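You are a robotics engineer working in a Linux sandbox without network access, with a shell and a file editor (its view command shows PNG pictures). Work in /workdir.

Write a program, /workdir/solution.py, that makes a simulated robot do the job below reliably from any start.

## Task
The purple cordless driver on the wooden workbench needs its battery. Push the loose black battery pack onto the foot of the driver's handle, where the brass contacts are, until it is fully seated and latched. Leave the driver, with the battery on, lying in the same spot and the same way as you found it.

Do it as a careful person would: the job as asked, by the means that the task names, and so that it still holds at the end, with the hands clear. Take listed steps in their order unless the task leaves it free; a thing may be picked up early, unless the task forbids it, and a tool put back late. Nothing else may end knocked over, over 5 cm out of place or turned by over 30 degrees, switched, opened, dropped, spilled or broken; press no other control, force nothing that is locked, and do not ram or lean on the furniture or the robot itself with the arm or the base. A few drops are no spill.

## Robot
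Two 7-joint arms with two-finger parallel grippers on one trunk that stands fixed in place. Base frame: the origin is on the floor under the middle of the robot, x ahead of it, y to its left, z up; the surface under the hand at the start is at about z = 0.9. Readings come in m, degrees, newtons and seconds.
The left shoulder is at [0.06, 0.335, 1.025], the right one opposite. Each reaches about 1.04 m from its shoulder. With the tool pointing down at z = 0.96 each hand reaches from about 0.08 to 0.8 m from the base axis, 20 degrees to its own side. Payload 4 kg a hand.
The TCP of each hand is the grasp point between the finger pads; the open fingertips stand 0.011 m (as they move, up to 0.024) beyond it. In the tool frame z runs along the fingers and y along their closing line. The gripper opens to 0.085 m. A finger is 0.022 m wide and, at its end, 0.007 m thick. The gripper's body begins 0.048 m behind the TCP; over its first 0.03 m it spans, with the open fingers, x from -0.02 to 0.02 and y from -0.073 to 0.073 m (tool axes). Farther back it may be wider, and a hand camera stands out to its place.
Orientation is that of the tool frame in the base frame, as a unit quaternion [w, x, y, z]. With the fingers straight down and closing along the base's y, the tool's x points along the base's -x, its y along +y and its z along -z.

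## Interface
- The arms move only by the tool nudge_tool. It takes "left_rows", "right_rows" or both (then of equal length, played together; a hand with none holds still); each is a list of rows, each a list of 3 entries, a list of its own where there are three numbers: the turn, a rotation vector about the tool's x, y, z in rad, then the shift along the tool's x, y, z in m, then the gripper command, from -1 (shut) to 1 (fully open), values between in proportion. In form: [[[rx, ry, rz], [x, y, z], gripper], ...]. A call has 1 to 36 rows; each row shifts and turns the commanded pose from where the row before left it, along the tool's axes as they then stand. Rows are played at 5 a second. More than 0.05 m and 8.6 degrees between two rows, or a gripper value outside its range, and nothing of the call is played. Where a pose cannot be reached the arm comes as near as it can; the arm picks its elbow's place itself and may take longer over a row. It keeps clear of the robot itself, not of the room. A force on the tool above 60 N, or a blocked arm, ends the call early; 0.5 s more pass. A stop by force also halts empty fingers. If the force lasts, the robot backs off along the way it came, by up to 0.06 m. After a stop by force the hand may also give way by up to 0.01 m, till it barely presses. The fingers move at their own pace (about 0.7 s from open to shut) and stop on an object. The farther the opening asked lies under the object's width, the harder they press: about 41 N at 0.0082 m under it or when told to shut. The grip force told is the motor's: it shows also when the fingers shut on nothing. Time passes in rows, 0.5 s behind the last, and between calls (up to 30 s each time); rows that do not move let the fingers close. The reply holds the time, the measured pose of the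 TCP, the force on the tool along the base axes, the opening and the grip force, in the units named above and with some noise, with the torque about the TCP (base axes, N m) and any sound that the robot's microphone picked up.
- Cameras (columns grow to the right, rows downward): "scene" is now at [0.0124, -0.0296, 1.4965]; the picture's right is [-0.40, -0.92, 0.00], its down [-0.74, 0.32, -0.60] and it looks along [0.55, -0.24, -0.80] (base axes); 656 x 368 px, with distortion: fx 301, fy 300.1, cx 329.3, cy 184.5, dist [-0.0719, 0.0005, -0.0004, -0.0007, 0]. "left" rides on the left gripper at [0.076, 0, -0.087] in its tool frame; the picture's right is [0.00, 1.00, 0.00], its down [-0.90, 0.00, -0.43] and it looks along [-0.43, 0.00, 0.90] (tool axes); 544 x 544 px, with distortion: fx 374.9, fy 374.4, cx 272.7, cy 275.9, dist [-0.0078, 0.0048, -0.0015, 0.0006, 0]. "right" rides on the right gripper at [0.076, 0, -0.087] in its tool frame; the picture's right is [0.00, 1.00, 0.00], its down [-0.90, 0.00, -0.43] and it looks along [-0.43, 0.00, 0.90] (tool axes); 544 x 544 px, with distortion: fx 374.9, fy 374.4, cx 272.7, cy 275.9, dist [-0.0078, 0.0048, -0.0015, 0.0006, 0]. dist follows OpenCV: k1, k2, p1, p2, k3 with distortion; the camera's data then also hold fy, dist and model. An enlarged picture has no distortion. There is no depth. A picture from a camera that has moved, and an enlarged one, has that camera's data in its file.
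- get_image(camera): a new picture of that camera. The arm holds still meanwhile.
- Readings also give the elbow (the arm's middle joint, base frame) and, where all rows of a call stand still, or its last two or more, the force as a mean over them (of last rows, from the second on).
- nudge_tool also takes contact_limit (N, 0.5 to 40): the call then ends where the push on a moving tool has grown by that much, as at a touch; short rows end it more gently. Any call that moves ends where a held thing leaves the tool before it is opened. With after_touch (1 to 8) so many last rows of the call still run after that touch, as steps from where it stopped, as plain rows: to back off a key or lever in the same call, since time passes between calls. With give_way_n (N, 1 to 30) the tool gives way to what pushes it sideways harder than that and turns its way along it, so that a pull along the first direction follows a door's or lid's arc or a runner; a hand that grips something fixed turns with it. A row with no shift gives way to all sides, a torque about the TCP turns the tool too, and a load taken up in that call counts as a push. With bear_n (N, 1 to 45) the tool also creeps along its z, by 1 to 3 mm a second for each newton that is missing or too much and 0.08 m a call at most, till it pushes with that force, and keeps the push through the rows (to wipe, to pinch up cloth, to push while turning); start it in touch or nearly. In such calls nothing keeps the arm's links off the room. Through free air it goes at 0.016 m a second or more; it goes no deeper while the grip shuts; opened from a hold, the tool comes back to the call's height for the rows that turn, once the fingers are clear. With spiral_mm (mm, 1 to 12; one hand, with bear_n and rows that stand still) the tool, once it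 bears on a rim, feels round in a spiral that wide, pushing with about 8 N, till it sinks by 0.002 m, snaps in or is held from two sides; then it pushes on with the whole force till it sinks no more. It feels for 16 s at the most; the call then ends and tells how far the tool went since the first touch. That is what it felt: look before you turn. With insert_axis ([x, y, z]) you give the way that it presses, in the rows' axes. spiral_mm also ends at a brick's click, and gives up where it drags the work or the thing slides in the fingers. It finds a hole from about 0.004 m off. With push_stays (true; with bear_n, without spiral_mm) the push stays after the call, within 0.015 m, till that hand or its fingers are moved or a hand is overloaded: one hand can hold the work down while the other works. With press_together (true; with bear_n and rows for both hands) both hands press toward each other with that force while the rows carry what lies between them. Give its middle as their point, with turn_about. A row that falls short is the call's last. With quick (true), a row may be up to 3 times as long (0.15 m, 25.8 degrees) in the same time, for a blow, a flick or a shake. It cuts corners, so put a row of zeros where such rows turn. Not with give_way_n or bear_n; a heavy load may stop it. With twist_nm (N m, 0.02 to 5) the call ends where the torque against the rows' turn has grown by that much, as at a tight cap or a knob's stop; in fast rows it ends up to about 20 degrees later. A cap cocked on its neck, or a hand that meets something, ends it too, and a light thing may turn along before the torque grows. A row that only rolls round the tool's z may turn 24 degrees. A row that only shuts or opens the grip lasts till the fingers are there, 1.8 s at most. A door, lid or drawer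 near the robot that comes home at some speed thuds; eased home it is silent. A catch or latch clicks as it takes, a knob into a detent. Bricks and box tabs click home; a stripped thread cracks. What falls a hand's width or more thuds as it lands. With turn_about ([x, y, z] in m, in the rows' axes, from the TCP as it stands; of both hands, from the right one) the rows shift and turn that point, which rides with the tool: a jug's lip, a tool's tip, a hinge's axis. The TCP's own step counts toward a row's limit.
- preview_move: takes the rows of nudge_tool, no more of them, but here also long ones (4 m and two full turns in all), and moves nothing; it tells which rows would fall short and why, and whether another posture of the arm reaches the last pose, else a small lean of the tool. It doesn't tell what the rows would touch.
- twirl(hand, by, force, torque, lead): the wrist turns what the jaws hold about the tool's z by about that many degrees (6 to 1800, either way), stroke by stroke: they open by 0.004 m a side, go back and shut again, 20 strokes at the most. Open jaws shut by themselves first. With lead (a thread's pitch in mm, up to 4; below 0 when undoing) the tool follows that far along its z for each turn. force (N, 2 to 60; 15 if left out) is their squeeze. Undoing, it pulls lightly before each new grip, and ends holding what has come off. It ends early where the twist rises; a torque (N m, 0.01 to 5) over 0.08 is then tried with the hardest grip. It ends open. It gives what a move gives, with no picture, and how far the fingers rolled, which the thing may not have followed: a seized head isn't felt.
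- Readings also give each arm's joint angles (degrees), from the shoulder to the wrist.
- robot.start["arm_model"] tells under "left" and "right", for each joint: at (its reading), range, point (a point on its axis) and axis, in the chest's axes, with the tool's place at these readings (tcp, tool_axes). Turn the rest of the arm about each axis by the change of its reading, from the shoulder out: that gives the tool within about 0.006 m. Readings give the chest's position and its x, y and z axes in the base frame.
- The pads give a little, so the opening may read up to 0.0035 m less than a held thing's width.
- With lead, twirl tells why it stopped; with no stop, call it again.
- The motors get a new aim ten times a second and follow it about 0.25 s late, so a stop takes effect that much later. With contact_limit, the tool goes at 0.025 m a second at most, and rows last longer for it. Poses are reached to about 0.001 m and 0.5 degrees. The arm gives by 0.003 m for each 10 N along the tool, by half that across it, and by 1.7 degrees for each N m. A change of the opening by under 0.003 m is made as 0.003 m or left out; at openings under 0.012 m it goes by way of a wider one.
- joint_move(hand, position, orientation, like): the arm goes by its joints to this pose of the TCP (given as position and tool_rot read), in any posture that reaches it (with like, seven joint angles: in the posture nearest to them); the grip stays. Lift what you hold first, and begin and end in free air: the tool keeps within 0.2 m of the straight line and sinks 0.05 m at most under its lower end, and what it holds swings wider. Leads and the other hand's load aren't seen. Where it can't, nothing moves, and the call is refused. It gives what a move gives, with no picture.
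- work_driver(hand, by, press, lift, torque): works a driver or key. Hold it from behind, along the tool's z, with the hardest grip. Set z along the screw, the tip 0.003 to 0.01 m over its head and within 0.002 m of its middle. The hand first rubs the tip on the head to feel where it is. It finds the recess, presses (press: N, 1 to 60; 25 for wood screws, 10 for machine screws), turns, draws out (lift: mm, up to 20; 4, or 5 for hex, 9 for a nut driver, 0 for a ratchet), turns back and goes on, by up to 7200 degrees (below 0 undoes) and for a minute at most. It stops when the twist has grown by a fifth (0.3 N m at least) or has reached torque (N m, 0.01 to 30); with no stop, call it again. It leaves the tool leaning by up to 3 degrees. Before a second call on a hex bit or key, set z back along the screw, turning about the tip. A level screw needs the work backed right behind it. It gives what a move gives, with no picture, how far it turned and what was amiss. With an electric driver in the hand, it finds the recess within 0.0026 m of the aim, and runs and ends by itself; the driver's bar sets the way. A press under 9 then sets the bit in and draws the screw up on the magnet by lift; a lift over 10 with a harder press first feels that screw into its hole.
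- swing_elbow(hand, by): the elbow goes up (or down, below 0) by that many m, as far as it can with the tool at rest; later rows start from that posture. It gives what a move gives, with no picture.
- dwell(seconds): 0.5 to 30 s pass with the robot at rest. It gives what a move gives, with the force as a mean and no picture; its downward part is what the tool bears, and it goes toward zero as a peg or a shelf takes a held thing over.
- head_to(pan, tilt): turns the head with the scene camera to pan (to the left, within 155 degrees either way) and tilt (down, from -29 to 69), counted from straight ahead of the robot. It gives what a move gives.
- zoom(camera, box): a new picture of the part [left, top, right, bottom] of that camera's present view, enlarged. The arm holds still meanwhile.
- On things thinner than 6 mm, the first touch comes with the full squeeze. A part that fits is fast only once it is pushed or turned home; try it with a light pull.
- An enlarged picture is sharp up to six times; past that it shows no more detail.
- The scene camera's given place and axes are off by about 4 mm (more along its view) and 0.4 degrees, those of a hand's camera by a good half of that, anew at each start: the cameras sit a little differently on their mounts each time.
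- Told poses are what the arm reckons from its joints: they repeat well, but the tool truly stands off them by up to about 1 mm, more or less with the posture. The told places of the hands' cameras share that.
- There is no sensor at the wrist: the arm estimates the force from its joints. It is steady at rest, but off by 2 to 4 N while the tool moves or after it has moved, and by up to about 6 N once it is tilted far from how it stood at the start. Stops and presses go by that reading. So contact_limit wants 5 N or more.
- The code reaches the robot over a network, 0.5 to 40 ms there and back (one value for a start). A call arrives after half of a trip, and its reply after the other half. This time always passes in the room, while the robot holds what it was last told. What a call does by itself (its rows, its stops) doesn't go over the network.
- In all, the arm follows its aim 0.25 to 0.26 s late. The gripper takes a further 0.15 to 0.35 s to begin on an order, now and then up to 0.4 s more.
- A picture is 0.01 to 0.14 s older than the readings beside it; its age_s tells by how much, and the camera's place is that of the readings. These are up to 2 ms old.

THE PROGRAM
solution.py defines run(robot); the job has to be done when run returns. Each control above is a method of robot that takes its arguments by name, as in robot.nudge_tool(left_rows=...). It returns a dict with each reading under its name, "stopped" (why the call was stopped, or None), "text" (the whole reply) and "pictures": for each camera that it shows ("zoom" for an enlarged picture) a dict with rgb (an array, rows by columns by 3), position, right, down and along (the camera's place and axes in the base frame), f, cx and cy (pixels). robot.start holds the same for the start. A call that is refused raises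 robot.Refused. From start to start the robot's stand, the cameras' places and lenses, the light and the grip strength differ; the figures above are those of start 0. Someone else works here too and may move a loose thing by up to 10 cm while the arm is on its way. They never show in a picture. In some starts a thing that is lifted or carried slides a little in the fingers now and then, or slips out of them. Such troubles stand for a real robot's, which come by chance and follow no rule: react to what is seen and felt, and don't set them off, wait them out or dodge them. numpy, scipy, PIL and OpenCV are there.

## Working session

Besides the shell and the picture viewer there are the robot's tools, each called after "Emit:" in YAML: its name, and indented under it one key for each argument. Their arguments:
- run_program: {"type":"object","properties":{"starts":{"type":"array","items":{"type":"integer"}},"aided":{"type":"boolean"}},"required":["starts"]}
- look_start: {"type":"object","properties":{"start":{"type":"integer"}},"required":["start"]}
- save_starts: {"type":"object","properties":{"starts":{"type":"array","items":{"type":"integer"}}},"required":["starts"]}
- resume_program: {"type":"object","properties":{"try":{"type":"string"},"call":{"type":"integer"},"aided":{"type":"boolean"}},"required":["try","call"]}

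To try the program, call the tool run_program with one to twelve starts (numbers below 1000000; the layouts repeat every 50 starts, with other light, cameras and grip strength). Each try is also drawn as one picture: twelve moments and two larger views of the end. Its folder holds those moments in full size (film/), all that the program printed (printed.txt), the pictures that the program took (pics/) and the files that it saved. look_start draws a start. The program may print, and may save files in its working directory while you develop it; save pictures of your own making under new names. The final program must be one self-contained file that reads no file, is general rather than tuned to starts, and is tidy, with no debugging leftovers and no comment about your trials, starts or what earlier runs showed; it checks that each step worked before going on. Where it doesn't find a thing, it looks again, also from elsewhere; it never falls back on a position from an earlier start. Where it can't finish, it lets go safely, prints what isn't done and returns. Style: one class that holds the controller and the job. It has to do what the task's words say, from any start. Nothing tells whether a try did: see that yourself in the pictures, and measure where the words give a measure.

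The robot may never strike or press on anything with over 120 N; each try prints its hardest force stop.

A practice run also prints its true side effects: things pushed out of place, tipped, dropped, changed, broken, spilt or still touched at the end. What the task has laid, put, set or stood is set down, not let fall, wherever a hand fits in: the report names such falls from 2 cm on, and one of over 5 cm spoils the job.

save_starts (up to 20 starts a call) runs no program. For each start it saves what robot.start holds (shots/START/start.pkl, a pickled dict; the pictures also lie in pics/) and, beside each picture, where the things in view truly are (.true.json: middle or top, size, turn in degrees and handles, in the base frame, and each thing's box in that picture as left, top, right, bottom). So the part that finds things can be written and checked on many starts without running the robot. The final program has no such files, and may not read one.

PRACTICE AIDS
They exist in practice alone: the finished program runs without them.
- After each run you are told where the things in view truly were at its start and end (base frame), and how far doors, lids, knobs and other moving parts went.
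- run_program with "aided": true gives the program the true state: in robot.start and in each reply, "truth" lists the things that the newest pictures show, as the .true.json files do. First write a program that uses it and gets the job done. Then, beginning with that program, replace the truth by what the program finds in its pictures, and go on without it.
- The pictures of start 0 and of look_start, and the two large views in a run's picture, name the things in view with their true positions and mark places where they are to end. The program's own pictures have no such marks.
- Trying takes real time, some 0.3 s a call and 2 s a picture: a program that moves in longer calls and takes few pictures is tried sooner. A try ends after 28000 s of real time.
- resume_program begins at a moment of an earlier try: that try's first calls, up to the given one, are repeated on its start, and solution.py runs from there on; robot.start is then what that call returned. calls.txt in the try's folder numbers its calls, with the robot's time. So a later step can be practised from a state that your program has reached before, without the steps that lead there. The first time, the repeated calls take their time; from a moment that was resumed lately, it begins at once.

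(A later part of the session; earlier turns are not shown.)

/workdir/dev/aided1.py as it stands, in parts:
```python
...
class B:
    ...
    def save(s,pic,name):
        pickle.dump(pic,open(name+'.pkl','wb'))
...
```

Emit:
run_program:
  starts: [10001,20013,30024,40035,50046,60057,70068,80079,90090,123456,234567,345678]

```text
start 10001: the program ran to its end; ended at 106 s after 77 calls; force stops 0; side effects: none; picture: runs/043_start10001/film.png
truly, at the start (base frame, m): cordless driver middle [0.663, -0.079, 0.928], turned -135.0 degrees; weathered deck board middle [0.41, -0.368, 0.911], turned -137.0 degrees; paint brush middle [0.53, -0.403, 0.908], turned 49.0 degrees; driver trigger middle [0.697, -0.059, 0.928], slid to -0.0 (shut 0.0, open 0.007)
truly, at the end (base frame, m): cordless driver middle [0.664, -0.079, 0.929], turned -135.0 degrees; battery pack middle [0.63, 0.038, 0.931], turned 45.0 degrees; driver trigger middle [0.698, -0.059, 0.929], slid to -0.0 (shut 0.0, open 0.007); direction switch middle [0.773, -0.106, 0.933], turned to 0.1 degrees (shut 0.0, open 56.0); paint brush middle [0.53, -0.403, 0.908], turned 49.0 degrees; heat gun middle [0.842, -0.414, 0.935], turned 35.0 degrees; weathered deck board middle [0.41, -0.368, 0.911], turned -137.0 degrees; scaled hose barb middle [0.955, -0.007, 0.922], turned 45.0 degrees; heat gun cord middle [0.913, -0.326, 0.91]; ultrasonic bath power button middle [0.988, -0.174, 0.926], slid to -0.0 (shut 0.0, open 0.002); scaled return nozzle middle [1.025, 0.064, 0.914], turned 45.0 degrees; word dial middle [0.633, -0.64, 0.995], turned to 0.0 degrees (shut 0.0, open 140.0); ultrasonic bath timer knob middle [1.027, -0.127, 0.932], turned to 0.0 degrees (shut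 0.0, open 270.0)
truly, parts that move: driver trigger slides from 0 (shut) to 7 (open) mm: -0 at the start, -0 to -0 on the way, -0 at the end; print key slides from 0 (shut) to 4 (open) mm: -0 at the start, -0 to -0 on the way, -0 at the end; word dial turns from 0 (shut) to 140 (open) degrees: 0 at the start, 0 to 0 on the way, 0 at the end; heat gun switch turns from 0 (shut) to 56 (open) degrees: -0 at the start, -0 to -0 on the way, -0 at the end; direction switch turns from 0 (shut) to 56 (open) degrees: 0 at the start, 0 to 0.1 on the way, 0.1 at the end; ultrasonic bath timer knob turns from 0 (shut) to 270 (open) degrees: 0 at the start, 0 to 0 on the way, 0 at the end; ultrasonic bath power button slides from 0 (shut) to 2 (open) mm: -0 at the start, -0 to -0 on the way, -0 at the end
Done: the pack is latched and the driver lies as it was found.

start 20013: the program ran to its end; ended at 108 s after 77 calls; force stops 0; side effects: none; picture: runs/043_start20013/film.png
truly, at the start (base frame, m): cordless driver middle [0.592, -0.15, 0.928], turned -135.0 degrees; driver trigger middle [0.626, -0.13, 0.928], slid to -0.0 (shut 0.0, open 0.007); weathered deck board middle [0.339, -0.438, 0.911], turned -137.0 degrees; paint brush middle [0.46, -0.474, 0.908], turned 49.0 degrees; direction switch middle [0.701, -0.178, 0.934], turned to 0.0 degrees (shut 0.0, open 56.0)
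truly, at the end (base frame, m): cordless driver middle [0.592, -0.151, 0.929], turned -135.0 degrees; battery pack middle [0.559, -0.033, 0.931], turned 45.0 degrees; driver trigger middle [0.626, -0.13, 0.929], slid to -0.0 (shut 0.0, open 0.007); direction switch middle [0.701, -0.178, 0.933], turned to 0.1 degrees (shut 0.0, open 56.0); paint brush middle [0.46, -0.474, 0.908], turned 49.0 degrees; weathered deck board middle [0.339, -0.438, 0.911], turned -137.0 degrees; heat gun middle [0.771, -0.485, 0.935], turned 35.0 degrees; scaled hose barb middle [0.884, -0.078, 0.922], turned 45.0 degrees; heat gun cord middle [0.842, -0.397, 0.91]; scaled return nozzle middle [0.955, -0.007, 0.914], turned 45.0 degrees; ultrasonic bath power button middle [0.917, -0.245, 0.926], slid to -0.0 (shut 0.0, open 0.002); ultrasonic bath timer knob middle [0.956, -0.198, 0.932], turned to 0.0 degrees (shut 0.0, open 270.0); word dial middle [0.562, -0.711, 0.995], turned to 0.0 degrees (shut 0.0, open 140.0)
truly, parts that move: driver trigger slides from 0 (shut) to 7 (open) mm: -0 at the start, -0 to -0 on the way, -0 at the end; direction switch turns from 0 (shut) to 56 (open) degrees: 0 at the start, 0 to 0.1 on the way, 0.1 at the end; word dial turns from 0 (shut) to 140 (open) degrees: 0 at the start, 0 to 0 on the way, 0 at the end; print key slides from 0 (shut) to 4 (open) mm: -0 at the start, -0 to -0 on the way, -0 at the end; heat gun switch turns from 0 (shut) to 56 (open) degrees: -0 at the start, -0 to -0 on the way, -0 at the end; ultrasonic bath timer knob turns from 0 (shut) to 270 (open) degrees: 0 at the start, 0 to 0 on the way, 0 at the end; ultrasonic bath power button slides from 0 (shut) to 2 (open) mm: -0 at the start, -0 to -0 on the way, -0 at the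 end
Done: the pack is latched and the driver lies as it was found.

start 30024: the program ran to its end; ended at 107 s after 79 calls; force stops 0; side effects: none; picture: runs/043_start30024/film.png
truly, at the start (base frame, m): cordless driver middle [0.627, -0.115, 0.928], turned -135.0 degrees; weathered deck board middle [0.375, -0.403, 0.911], turned -137.0 degrees; driver trigger middle [0.661, -0.094, 0.928], slid to -0.0 (shut 0.0, open 0.007); paint brush middle [0.495, -0.439, 0.908], turned 49.0 degrees
truly, at the end (base frame, m): cordless driver middle [0.63, -0.114, 0.929], turned -135.0 degrees; battery pack middle [0.596, 0.004, 0.93], turned 45.0 degrees; driver trigger middle [0.664, -0.093, 0.929], slid to -0.0 (shut 0.0, open 0.007); direction switch middle [0.738, -0.141, 0.933], turned to 0.1 degrees (shut 0.0, open 56.0); paint brush middle [0.495, -0.439, 0.908], turned 49.0 degrees; heat gun middle [0.807, -0.45, 0.935], turned 35.0 degrees; weathered deck board middle [0.375, -0.403, 0.911], turned -137.0 degrees; scaled hose barb middle [0.919, -0.043, 0.922], turned 45.0 degrees; heat gun cord middle [0.877, -0.362, 0.91]; scaled return nozzle middle [0.99, 0.028, 0.914], turned 45.0 degrees; ultrasonic bath power button middle [0.953, -0.21, 0.926], slid to -0.0 (shut 0.0, open 0.002); ultrasonic bath timer knob middle [0.991, -0.162, 0.932], turned to 0.0 degrees (shut 0.0, open 270.0)
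truly, parts that move: driver trigger slides from 0 (shut) to 7 (open) mm: -0 at the start, -0 to -0 on the way, -0 at the end; print key slides from 0 (shut) to 4 (open) mm: -0 at the start, -0 to -0 on the way, -0 at the end; word dial turns from 0 (shut) to 140 (open) degrees: 0 at the start, 0 to 0 on the way, 0 at the end; heat gun switch turns from 0 (shut) to 56 (open) degrees: -0 at the start, -0 to -0 on the way, -0 at the end; direction switch turns from 0 (shut) to 56 (open) degrees: 0 at the start, 0 to 0.1 on the way, 0.1 at the end; ultrasonic bath timer knob turns from 0 (shut) to 270 (open) degrees: 0 at the start, 0 to 0 on the way, 0 at the end; ultrasonic bath power button slides from 0 (shut) to 2 (open) mm: -0 at the start, -0 to -0 on the way, -0 at the end
Done: the pack is latched and the driver lies as it was found.

start 40035: the program ran to its end; ended at 105 s after 78 calls; force stops 0; side effects: none; picture: runs/043_start40035/film.png
truly, at the start (base frame, m): cordless driver middle [0.592, -0.15, 0.928], turned -135.0 degrees; driver trigger middle [0.626, -0.13, 0.928], slid to -0.0 (shut 0.0, open 0.007); weathered deck board middle [0.339, -0.438, 0.911], turned -137.0 degrees; direction switch middle [0.701, -0.178, 0.934], turned to 0.0 degrees (shut 0.0, open 56.0); paint brush middle [0.46, -0.474, 0.908], turned 49.0 degrees
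truly, at the end (base frame, m): cordless driver middle [0.591, -0.152, 0.929], turned -135.0 degrees; battery pack middle [0.558, -0.034, 0.931], turned 45.0 degrees; driver trigger middle [0.625, -0.131, 0.929], slid to -0.0 (shut 0.0, open 0.007); direction switch middle [0.7, -0.179, 0.933], turned to 0.1 degrees (shut 0.0, open 56.0); paint brush middle [0.46, -0.474, 0.908], turned 49.0 degrees; weathered deck board middle [0.339, -0.438, 0.911], turned -137.0 degrees; heat gun middle [0.772, -0.485, 0.935], turned 35.0 degrees; scaled hose barb middle [0.884, -0.078, 0.922], turned 45.0 degrees; heat gun cord middle [0.842, -0.397, 0.91]; scaled return nozzle middle [0.955, -0.007, 0.914], turned 45.0 degrees; ultrasonic bath power button middle [0.917, -0.245, 0.926], slid to -0.0 (shut 0.0, open 0.002); ultrasonic bath timer knob middle [0.956, -0.198, 0.932], turned to 0.0 degrees (shut 0.0, open 270.0)
truly, parts that move: driver trigger slides from 0 (shut) to 7 (open) mm: -0 at the start, -0 to -0 on the way, -0 at the end; direction switch turns from 0 (shut) to 56 (open) degrees: 0 at the start, 0 to 0.1 on the way, 0.1 at the end; word dial turns from 0 (shut) to 140 (open) degrees: 0 at the start, 0 to 0 on the way, 0 at the end; print key slides from 0 (shut) to 4 (open) mm: -0 at the start, -0 to -0 on the way, -0 at the end; heat gun switch turns from 0 (shut) to 56 (open) degrees: -0 at the start, -0 to -0 on the way, -0 at the end; ultrasonic bath timer knob turns from 0 (shut) to 270 (open) degrees: 0 at the start, 0 to 0 on the way, 0 at the end; ultrasonic bath power button slides from 0 (shut) to 2 (open) mm: -0 at the start, -0 to -0 on the way, -0 at the end
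Done: the pack is latched and the driver lies as it was found.

start 50046: the program ran to its end; ended at 105 s after 77 calls; force stops 0; side effects: none; picture: runs/043_start50046/film.png
truly, at the start (base frame, m): cordless driver middle [0.627, -0.115, 0.928], turned -135.0 degrees; weathered deck board middle [0.375, -0.403, 0.911], turned -137.0 degrees; paint brush middle [0.495, -0.439, 0.908], turned 49.0 degrees; driver trigger middle [0.661, -0.094, 0.928], slid to -0.0 (shut 0.0, open 0.007); direction switch middle [0.736, -0.142, 0.934], turned to 0.0 degrees (shut 0.0, open 56.0)
truly, at the end (base frame, m): cordless driver middle [0.63, -0.113, 0.929], turned -135.0 degrees; battery pack middle [0.596, 0.005, 0.931], turned 45.0 degrees; driver trigger middle [0.664, -0.092, 0.929], slid to -0.0 (shut 0.0, open 0.007); direction switch middle [0.739, -0.14, 0.933], turned to 0.1 degrees (shut 0.0, open 56.0); paint brush middle [0.495, -0.439, 0.908], turned 49.0 degrees; heat gun middle [0.807, -0.45, 0.935], turned 35.0 degrees; weathered deck board middle [0.375, -0.403, 0.911], turned -137.0 degrees; scaled hose barb middle [0.919, -0.043, 0.922], turned 45.0 degrees; heat gun cord middle [0.877, -0.362, 0.91]; scaled return nozzle middle [0.99, 0.028, 0.914], turned 45.0 degrees; ultrasonic bath power button middle [0.953, -0.21, 0.926], slid to -0.0 (shut 0.0, open 0.002); ultrasonic bath timer knob middle [0.991, -0.162, 0.932], turned to 0.0 degrees (shut 0.0, open 270.0)
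truly, parts that move: driver trigger slides from 0 (shut) to 7 (open) mm: -0 at the start, -0 to -0 on the way, -0 at the end; direction switch turns from 0 (shut) to 56 (open) degrees: 0 at the start, 0 to 0.1 on the way, 0.1 at the end; print key slides from 0 (shut) to 4 (open) mm: -0 at the start, -0 to -0 on the way, -0 at the end; heat gun switch turns from 0 (shut) to 56 (open) degrees: -0 at the start, -0 to -0 on the way, -0 at the end; ultrasonic bath timer knob turns from 0 (shut) to 270 (open) degrees: 0 at the start, 0 to 0 on the way, 0 at the end; ultrasonic bath power button slides from 0 (shut) to 2 (open) mm: -0 at the start, -0 to -0 on the way, -0 at the end
Done: the pack is latched and the driver lies as it was found.

start 60057: the program ran to its end; ended at 106 s after 76 calls; force stops 0; side effects: none; picture: runs/043_start60057/film.png
truly, at the start (base frame, m): cordless driver middle [0.663, -0.15, 0.928], turned -135.0 degrees; weathered deck board middle [0.41, -0.438, 0.911], turned -137.0 degrees; paint brush middle [0.53, -0.474, 0.908], turned 49.0 degrees; driver trigger middle [0.697, -0.13, 0.928], slid to -0.0 (shut 0.0, open 0.007); direction switch middle [0.771, -0.178, 0.934], turned to 0.0 degrees (shut 0.0, open 56.0)
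truly, at the end (base frame, m): cordless driver middle [0.666, -0.15, 0.929], turned -135.0 degrees; battery pack middle [0.633, -0.032, 0.931], turned 45.0 degrees; driver trigger middle [0.7, -0.129, 0.929], slid to -0.0 (shut 0.0, open 0.007); direction switch middle [0.775, -0.177, 0.933], turned to 0.1 degrees (shut 0.0, open 56.0); paint brush middle [0.53, -0.474, 0.908], turned 49.0 degrees; weathered deck board middle [0.41, -0.438, 0.911], turned -137.0 degrees; scaled hose barb middle [0.955, -0.078, 0.922], turned 45.0 degrees; heat gun middle [0.842, -0.485, 0.935], turned 35.0 degrees; heat gun cord middle [0.913, -0.397, 0.91]; scaled return nozzle middle [1.025, -0.007, 0.914], turned 45.0 degrees; ultrasonic bath power button middle [0.988, -0.245, 0.926], slid to -0.0 (shut 0.0, open 0.002); ultrasonic bath timer knob middle [1.027, -0.198, 0.932], turned to 0.0 degrees (shut 0.0, open 270.0)
truly, parts that move: driver trigger slides from 0 (shut) to 7 (open) mm: -0 at the start, -0 to -0 on the way, -0 at the end; direction switch turns from 0 (shut) to 56 (open) degrees: 0 at the start, 0 to 0.1 on the way, 0.1 at the end; print key slides from 0 (shut) to 4 (open) mm: -0 at the start, -0 to -0 on the way, -0 at the end; word dial turns from 0 (shut) to 140 (open) degrees: 0 at the start, 0 to 0 on the way, 0 at the end; heat gun switch turns from 0 (shut) to 56 (open) degrees: -0 at the start, -0 to -0 on the way, -0 at the end; ultrasonic bath timer knob turns from 0 (shut) to 270 (open) degrees: 0 at the start, 0 to 0 on the way, 0 at the end; ultrasonic bath power button slides from 0 (shut) to 2 (open) mm: -0 at the start, -0 to -0 on the way, -0 at the end
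Done: the pack is latched and the driver lies as it was found.

start 70068: the program ran to its end; ended at 105 s after 78 calls; force stops 0; side effects: none; picture: runs/043_start70068/film.png
truly, at the start (base frame, m): cordless driver middle [0.592, -0.15, 0.928], turned -135.0 degrees; driver trigger middle [0.626, -0.13, 0.928], slid to -0.0 (shut 0.0, open 0.007); weathered deck board middle [0.339, -0.438, 0.911], turned -137.0 degrees; direction switch middle [0.701, -0.178, 0.934], turned to 0.0 degrees (shut 0.0, open 56.0); paint brush middle [0.46, -0.474, 0.908], turned 49.0 degrees
truly, at the end (base frame, m): cordless driver middle [0.597, -0.148, 0.929], turned -135.0 degrees; battery pack middle [0.562, -0.03, 0.93], turned 45.0 degrees; driver trigger middle [0.63, -0.127, 0.929], slid to -0.0 (shut 0.0, open 0.007); direction switch middle [0.705, -0.175, 0.933], turned to 0.1 degrees (shut 0.0, open 56.0); heat gun switch middle [0.724, -0.457, 0.981], turned to -0.0 degrees (shut 0.0, open 56.0); paint brush middle [0.46, -0.474, 0.908], turned 49.0 degrees; weathered deck board middle [0.339, -0.438, 0.911], turned -137.0 degrees; heat gun middle [0.771, -0.485, 0.935], turned 35.0 degrees; scaled hose barb middle [0.884, -0.078, 0.922], turned 45.0 degrees; heat gun cord middle [0.842, -0.397, 0.91]; scaled return nozzle middle [0.955, -0.007, 0.914], turned 45.0 degrees; ultrasonic bath power button middle [0.917, -0.245, 0.926], slid to -0.0 (shut 0.0, open 0.002); ultrasonic bath timer knob middle [0.956, -0.198, 0.932], turned to 0.0 degrees (shut 0.0, open 270.0)
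truly, parts that move: driver trigger slides from 0 (shut) to 7 (open) mm: -0 at the start, -0 to -0 on the way, -0 at the end; direction switch turns from 0 (shut) to 56 (open) degrees: 0 at the start, 0 to 0.1 on the way, 0.1 at the end; word dial turns from 0 (shut) to 140 (open) degrees: 0 at the start, 0 to 0 on the way, 0 at the end; print key slides from 0 (shut) to 4 (open) mm: -0 at the start, -0 to -0 on the way, -0 at the end; heat gun switch turns from 0 (shut) to 56 (open) degrees: -0 at the start, -0 to -0 on the way, -0 at the end; ultrasonic bath timer knob turns from 0 (shut) to 270 (open) degrees: 0 at the start, 0 to 0 on the way, 0 at the end; ultrasonic bath power button slides from 0 (shut) to 2 (open) mm: -0 at the start, -0 to -0 on the way, -0 at the end
Done: the pack is latched and the driver lies as it was found.

start 80079: the program ran to its end; ended at 105 s after 77 calls; force stops 0; side effects: none; picture: runs/043_start80079/film.png
truly, at the start (base frame, m): cordless driver middle [0.627, -0.115, 0.928], turned -135.0 degrees; weathered deck board middle [0.375, -0.403, 0.911], turned -137.0 degrees; paint brush middle [0.495, -0.439, 0.908], turned 49.0 degrees; driver trigger middle [0.661, -0.094, 0.928], slid to -0.0 (shut 0.0, open 0.007); direction switch middle [0.736, -0.142, 0.934], turned to 0.0 degrees (shut 0.0, open 56.0)
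truly, at the end (base frame, m): cordless driver middle [0.627, -0.115, 0.929], turned -135.0 degrees; battery pack middle [0.594, 0.002, 0.931], turned 45.0 degrees; driver trigger middle [0.661, -0.095, 0.929], slid to -0.0 (shut 0.0, open 0.007); direction switch middle [0.736, -0.143, 0.933], turned to 0.1 degrees (shut 0.0, open 56.0); paint brush middle [0.495, -0.439, 0.908], turned 49.0 degrees; heat gun middle [0.807, -0.45, 0.935], turned 35.0 degrees; weathered deck board middle [0.375, -0.403, 0.911], turned -137.0 degrees; scaled hose barb middle [0.919, -0.043, 0.922], turned 45.0 degrees; heat gun cord middle [0.877, -0.362, 0.91]; scaled return nozzle middle [0.99, 0.028, 0.914], turned 45.0 degrees; ultrasonic bath power button middle [0.953, -0.21, 0.926], slid to -0.0 (shut 0.0, open 0.002); ultrasonic bath timer knob middle [0.991, -0.162, 0.932], turned to 0.0 degrees (shut 0.0, open 270.0)
truly, parts that move: driver trigger slides from 0 (shut) to 7 (open) mm: -0 at the start, -0 to -0 on the way, -0 at the end; direction switch turns from 0 (shut) to 56 (open) degrees: 0 at the start, 0 to 0.1 on the way, 0.1 at the end; print key slides from 0 (shut) to 4 (open) mm: -0 at the start, -0 to -0 on the way, -0 at the end; word dial turns from 0 (shut) to 140 (open) degrees: 0 at the start, 0 to 0 on the way, 0 at the end; heat gun switch turns from 0 (shut) to 56 (open) degrees: -0 at the start, -0 to -0 on the way, -0 at the end; ultrasonic bath timer knob turns from 0 (shut) to 270 (open) degrees: 0 at the start, 0 to 0 on the way, 0 at the end; ultrasonic bath power button slides from 0 (shut) to 2 (open) mm: -0 at the start, -0 to -0 on the way, -0 at the end
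Done: the pack is latched and the driver lies as it was found.

start 90090: the program ran to its end; ended at 103 s after 75 calls; force stops 0; side effects: none; picture: runs/043_start90090/film.png
truly, at the start (base frame, m): cordless driver middle [0.627, -0.115, 0.928], turned -135.0 degrees; weathered deck board middle [0.375, -0.403, 0.911], turned -137.0 degrees; driver trigger middle [0.661, -0.094, 0.928], slid to -0.0 (shut 0.0, open 0.007); paint brush middle [0.495, -0.439, 0.908], turned 49.0 degrees; direction switch middle [0.736, -0.142, 0.934], turned to 0.0 degrees (shut 0.0, open 56.0)
truly, at the end (base frame, m): cordless driver middle [0.624, -0.118, 0.929], turned -135.0 degrees; battery pack middle [0.591, 0.0, 0.931], turned 45.0 degrees; driver trigger middle [0.658, -0.098, 0.929], slid to -0.0 (shut 0.0, open 0.007); direction switch middle [0.733, -0.146, 0.933], turned to 0.1 degrees (shut 0.0, open 56.0); paint brush middle [0.495, -0.439, 0.908], turned 49.0 degrees; heat gun middle [0.807, -0.45, 0.935], turned 35.0 degrees; weathered deck board middle [0.375, -0.403, 0.911], turned -137.0 degrees; scaled hose barb middle [0.919, -0.043, 0.922], turned 45.0 degrees; heat gun cord middle [0.877, -0.362, 0.91]; scaled return nozzle middle [0.99, 0.028, 0.914], turned 45.0 degrees; ultrasonic bath power button middle [0.953, -0.21, 0.926], slid to -0.0 (shut 0.0, open 0.002); ultrasonic bath timer knob middle [0.991, -0.162, 0.932], turned to 0.0 degrees (shut 0.0, open 270.0)
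truly, parts that move: driver trigger slides from 0 (shut) to 7 (open) mm: -0 at the start, -0 to -0 on the way, -0 at the end; direction switch turns from 0 (shut) to 56 (open) degrees: 0 at the start, 0 to 0.1 on the way, 0.1 at the end; word dial turns from 0 (shut) to 140 (open) degrees: 0 at the start, 0 to 0 on the way, 0 at the end; print key slides from 0 (shut) to 4 (open) mm: -0 at the start, -0 to -0 on the way, -0 at the end; heat gun switch turns from 0 (shut) to 56 (open) degrees: -0 at the start, -0 to -0 on the way, -0 at the end; ultrasonic bath timer knob turns from 0 (shut) to 270 (open) degrees: 0 at the start, 0 to 0 on the way, 0 at the end; ultrasonic bath power button slides from 0 (shut) to 2 (open) mm: -0 at the start, -0 to -0 on the way, -0 at the end
Done: the pack is latched and the driver lies as it was found.

start 123456: the program ran to its end; ended at 113 s after 80 calls; force stops 0; side effects: none; picture: runs/043_start123456/film.png
truly, at the start (base frame, m): cordless driver middle [0.663, -0.08, 0.928], turned -135.0 degrees; weathered deck board middle [0.41, -0.368, 0.911], turned -137.0 degrees; paint brush middle [0.53, -0.403, 0.908], turned 49.0 degrees; driver trigger middle [0.697, -0.059, 0.928], slid to -0.0 (shut 0.0, open 0.007); direction switch middle [0.771, -0.107, 0.934], turned to 0.0 degrees (shut 0.0, open 56.0)
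truly, at the end (base frame, m): cordless driver middle [0.654, -0.079, 0.929], turned -135.0 degrees; battery pack middle [0.621, 0.039, 0.93], turned 45.0 degrees; driver trigger middle [0.688, -0.058, 0.929], slid to -0.0 (shut 0.0, open 0.007); direction switch middle [0.762, -0.107, 0.933], turned to 0.1 degrees (shut 0.0, open 56.0); paint brush middle [0.53, -0.403, 0.908], turned 49.0 degrees; heat gun middle [0.842, -0.415, 0.935], turned 35.0 degrees; weathered deck board middle [0.41, -0.368, 0.911], turned -137.0 degrees; scaled hose barb middle [0.955, -0.007, 0.922], turned 45.0 degrees; heat gun cord middle [0.913, -0.326, 0.91]; ultrasonic bath power button middle [0.988, -0.174, 0.926], slid to -0.0 (shut 0.0, open 0.002); scaled return nozzle middle [1.025, 0.063, 0.914], turned 45.0 degrees; word dial middle [0.633, -0.64, 0.995], turned to 0.0 degrees (shut 0.0, open 140.0); ultrasonic bath timer knob middle [1.027, -0.127, 0.932], turned to 0.0 degrees (shut 0.0, open 270.0)
truly, parts that move: driver trigger slides from 0 (shut) to 7 (open) mm: -0 at the start, -0 to -0 on the way, -0 at the end; direction switch turns from 0 (shut) to 56 (open) degrees: 0 at the start, 0 to 0.1 on the way, 0.1 at the end; print key slides from 0 (shut) to 4 (open) mm: -0 at the start, -0 to -0 on the way, -0 at the end; word dial turns from 0 (shut) to 140 (open) degrees: 0 at the start, 0 to 0 on the way, 0 at the end; vice jaw slides from 0 (shut) to 80 (open) mm: -0 at the start, -0 to -0 on the way, -0 at the end; heat gun switch turns from 0 (shut) to 56 (open) degrees: -0 at the start, -0 to -0 on the way, -0 at the end; ultrasonic bath timer knob turns from 0 (shut) to 270 (open) degrees: 0 at the start, 0 to 0 on the way, 0 at the end; ultrasonic bath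 power button slides from 0 (shut) to 2 (open) mm: -0 at the start, -0 to -0 on the way, -0 at the end
Done: the pack is latched and the driver lies as it was found.

start 234567: the program ran to its end; ended at 105 s after 78 calls; force stops 0; side effects: none; picture: runs/043_start234567/film.png
truly, at the start (base frame, m): cordless driver middle [0.663, -0.15, 0.928], turned -135.0 degrees; weathered deck board middle [0.41, -0.438, 0.911], turned -137.0 degrees; paint brush middle [0.53, -0.474, 0.908], turned 49.0 degrees; driver trigger middle [0.697, -0.13, 0.928], slid to -0.0 (shut 0.0, open 0.007); direction switch middle [0.771, -0.178, 0.934], turned to 0.0 degrees (shut 0.0, open 56.0)
truly, at the end (base frame, m): cordless driver middle [0.663, -0.15, 0.929], turned -135.0 degrees; battery pack middle [0.629, -0.032, 0.931], turned 45.0 degrees; driver trigger middle [0.697, -0.13, 0.929], slid to -0.0 (shut 0.0, open 0.007); direction switch middle [0.771, -0.178, 0.933], turned to 0.1 degrees (shut 0.0, open 56.0); paint brush middle [0.53, -0.474, 0.908], turned 49.0 degrees; weathered deck board middle [0.41, -0.438, 0.911], turned -137.0 degrees; scaled hose barb middle [0.955, -0.078, 0.922], turned 45.0 degrees; heat gun middle [0.842, -0.485, 0.935], turned 35.0 degrees; heat gun cord middle [0.913, -0.397, 0.91]; scaled return nozzle middle [1.025, -0.007, 0.914], turned 45.0 degrees; ultrasonic bath power button middle [0.988, -0.245, 0.926], slid to -0.0 (shut 0.0, open 0.002); ultrasonic bath timer knob middle [1.027, -0.198, 0.932], turned to 0.0 degrees (shut 0.0, open 270.0)
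truly, parts that move: driver trigger slides from 0 (shut) to 7 (open) mm: -0 at the start, -0 to -0 on the way, -0 at the end; direction switch turns from 0 (shut) to 56 (open) degrees: 0 at the start, 0 to 0.1 on the way, 0.1 at the end; print key slides from 0 (shut) to 4 (open) mm: -0 at the start, -0 to -0 on the way, -0 at the end; word dial turns from 0 (shut) to 140 (open) degrees: 0 at the start, 0 to 0 on the way, 0 at the end; heat gun switch turns from 0 (shut) to 56 (open) degrees: -0 at the start, -0 to -0 on the way, -0 at the end; ultrasonic bath timer knob turns from 0 (shut) to 270 (open) degrees: 0 at the start, 0 to 0 on the way, 0 at the end; ultrasonic bath power button slides from 0 (shut) to 2 (open) mm: -0 at the start, -0 to -0 on the way, -0 at the end
Done: the pack is latched and the driver lies as it was found.

start 345678: the program ran to its end; ended at 105 s after 75 calls; force stops 0; side effects: none; picture: runs/043_start345678/film.png
truly, at the start (base frame, m): cordless driver middle [0.592, -0.15, 0.928], turned -135.0 degrees; driver trigger middle [0.626, -0.13, 0.928], slid to -0.0 (shut 0.0, open 0.007); weathered deck board middle [0.339, -0.438, 0.911], turned -137.0 degrees; direction switch middle [0.701, -0.178, 0.934], turned to 0.0 degrees (shut 0.0, open 56.0); paint brush middle [0.46, -0.474, 0.908], turned 49.0 degrees
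truly, at the end (base frame, m): cordless driver middle [0.592, -0.151, 0.929], turned -135.0 degrees; battery pack middle [0.558, -0.033, 0.93], turned 45.0 degrees; driver trigger middle [0.626, -0.131, 0.929], slid to -0.0 (shut 0.0, open 0.007); direction switch middle [0.701, -0.179, 0.933], turned to 0.1 degrees (shut 0.0, open 56.0); heat gun switch middle [0.724, -0.457, 0.981], turned to -0.0 degrees (shut 0.0, open 56.0); paint brush middle [0.46, -0.474, 0.908], turned 49.0 degrees; heat gun middle [0.771, -0.485, 0.935], turned 35.0 degrees; weathered deck board middle [0.339, -0.438, 0.911], turned -137.0 degrees; scaled hose barb middle [0.884, -0.078, 0.922], turned 45.0 degrees; heat gun cord middle [0.842, -0.397, 0.91]; scaled return nozzle middle [0.955, -0.007, 0.914], turned 45.0 degrees; ultrasonic bath power button middle [0.917, -0.245, 0.926], slid to -0.0 (shut 0.0, open 0.002); ultrasonic bath timer knob middle [0.956, -0.198, 0.932], turned to 0.0 degrees (shut 0.0, open 270.0)
truly, parts that move: driver trigger slides from 0 (shut) to 7 (open) mm: -0 at the start, -0 to -0 on the way, -0 at the end; direction switch turns from 0 (shut) to 56 (open) degrees: 0 at the start, 0 to 0.1 on the way, 0.1 at the end; word dial turns from 0 (shut) to 140 (open) degrees: 0 at the start, 0 to 0 on the way, 0 at the end; heat gun switch turns from 0 (shut) to 56 (open) degrees: -0 at the start, -0 to -0 on the way, -0 at the end; print key slides from 0 (shut) to 4 (open) mm: -0 at the start, -0 to -0 on the way, -0 at the end; ultrasonic bath timer knob turns from 0 (shut) to 270 (open) degrees: 0 at the start, 0 to 0 on the way, 0 at the end; ultrasonic bath power button slides from 0 (shut) to 2 (open) mm: -0 at the start, -0 to -0 on the way, -0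 at the end
Done: the pack is latched and the driver lies as it was found.
```

View /workdir/runs/043_start123456/film.png

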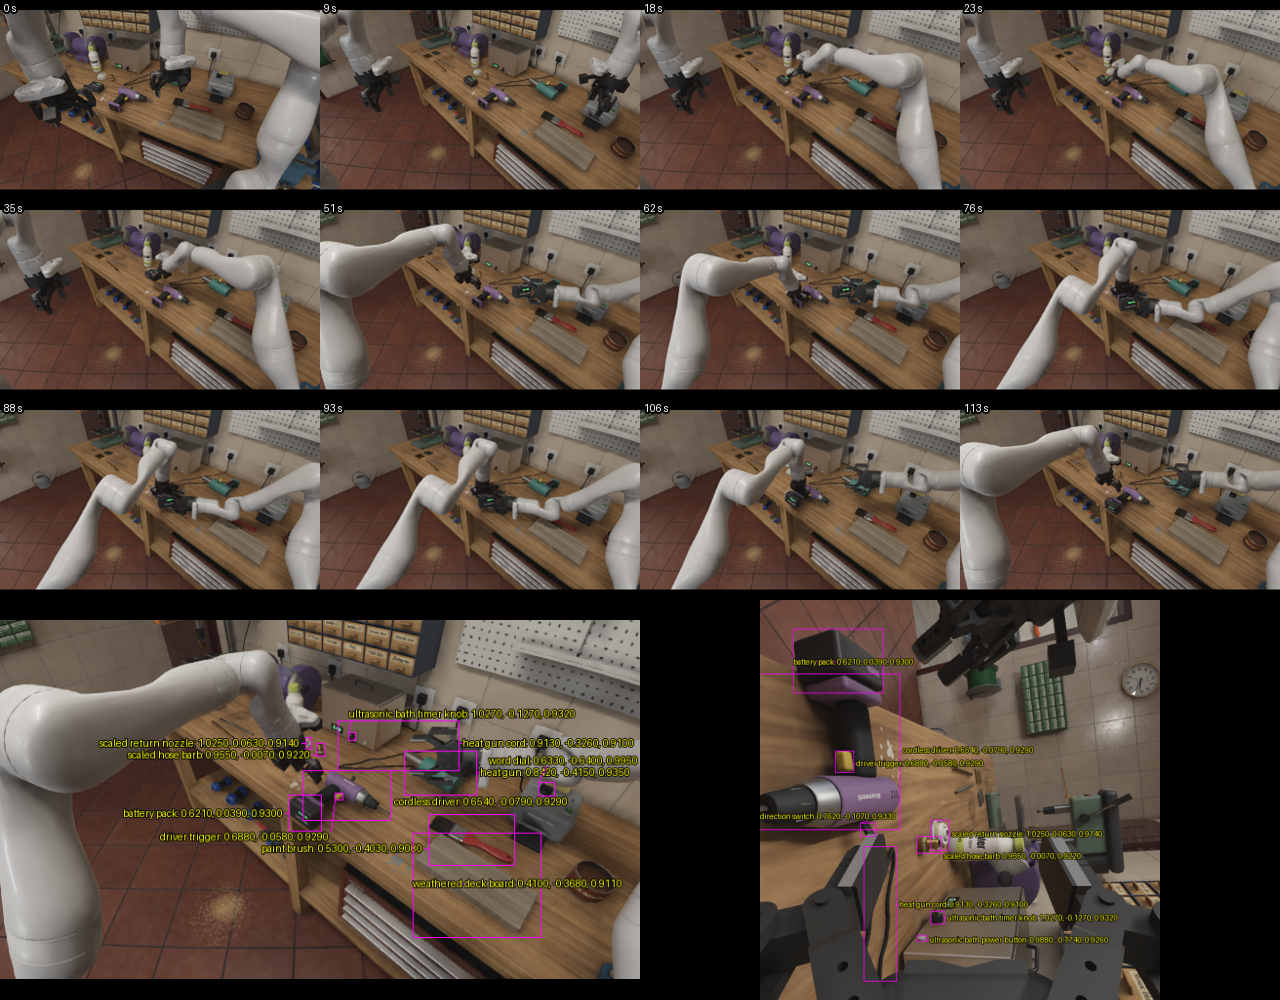

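```bash
cd /workdir; python - <<'EOF'
import glob
from PIL import Image
ims=[]
for d in sorted(glob.glob('runs/043_start*')):
    p=sorted(f for f in glob.glob(d+'/pics/*') if f.endswith(('.png','.jpg')) and 'zoom' in f)
    im=Image.open(p[-1]).convert('RGB'); w,h=im.size
    ims.append(im.resize((320,320)))
o=Image.new('RGB',(1280,960))
for k,im in enumerate(ims): o.paste(im,(k%4*320,k//4*320))
o.save('dev/final_ends.png'); print(len(ims))
EOF
cmp solution.py dev/main.py && echo same
```

```text
12
same
```

View /workdir/dev/final_ends.png

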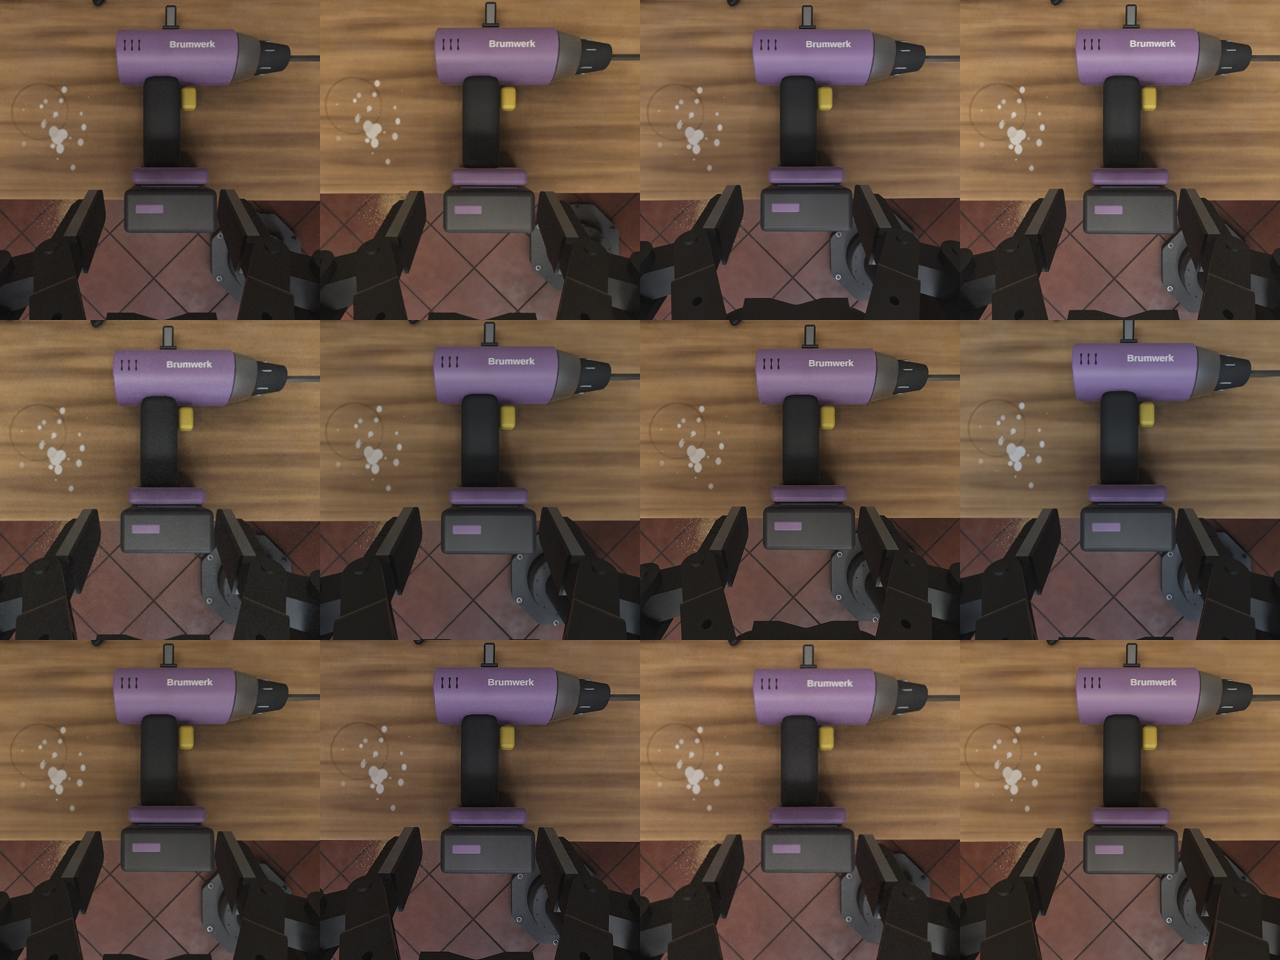

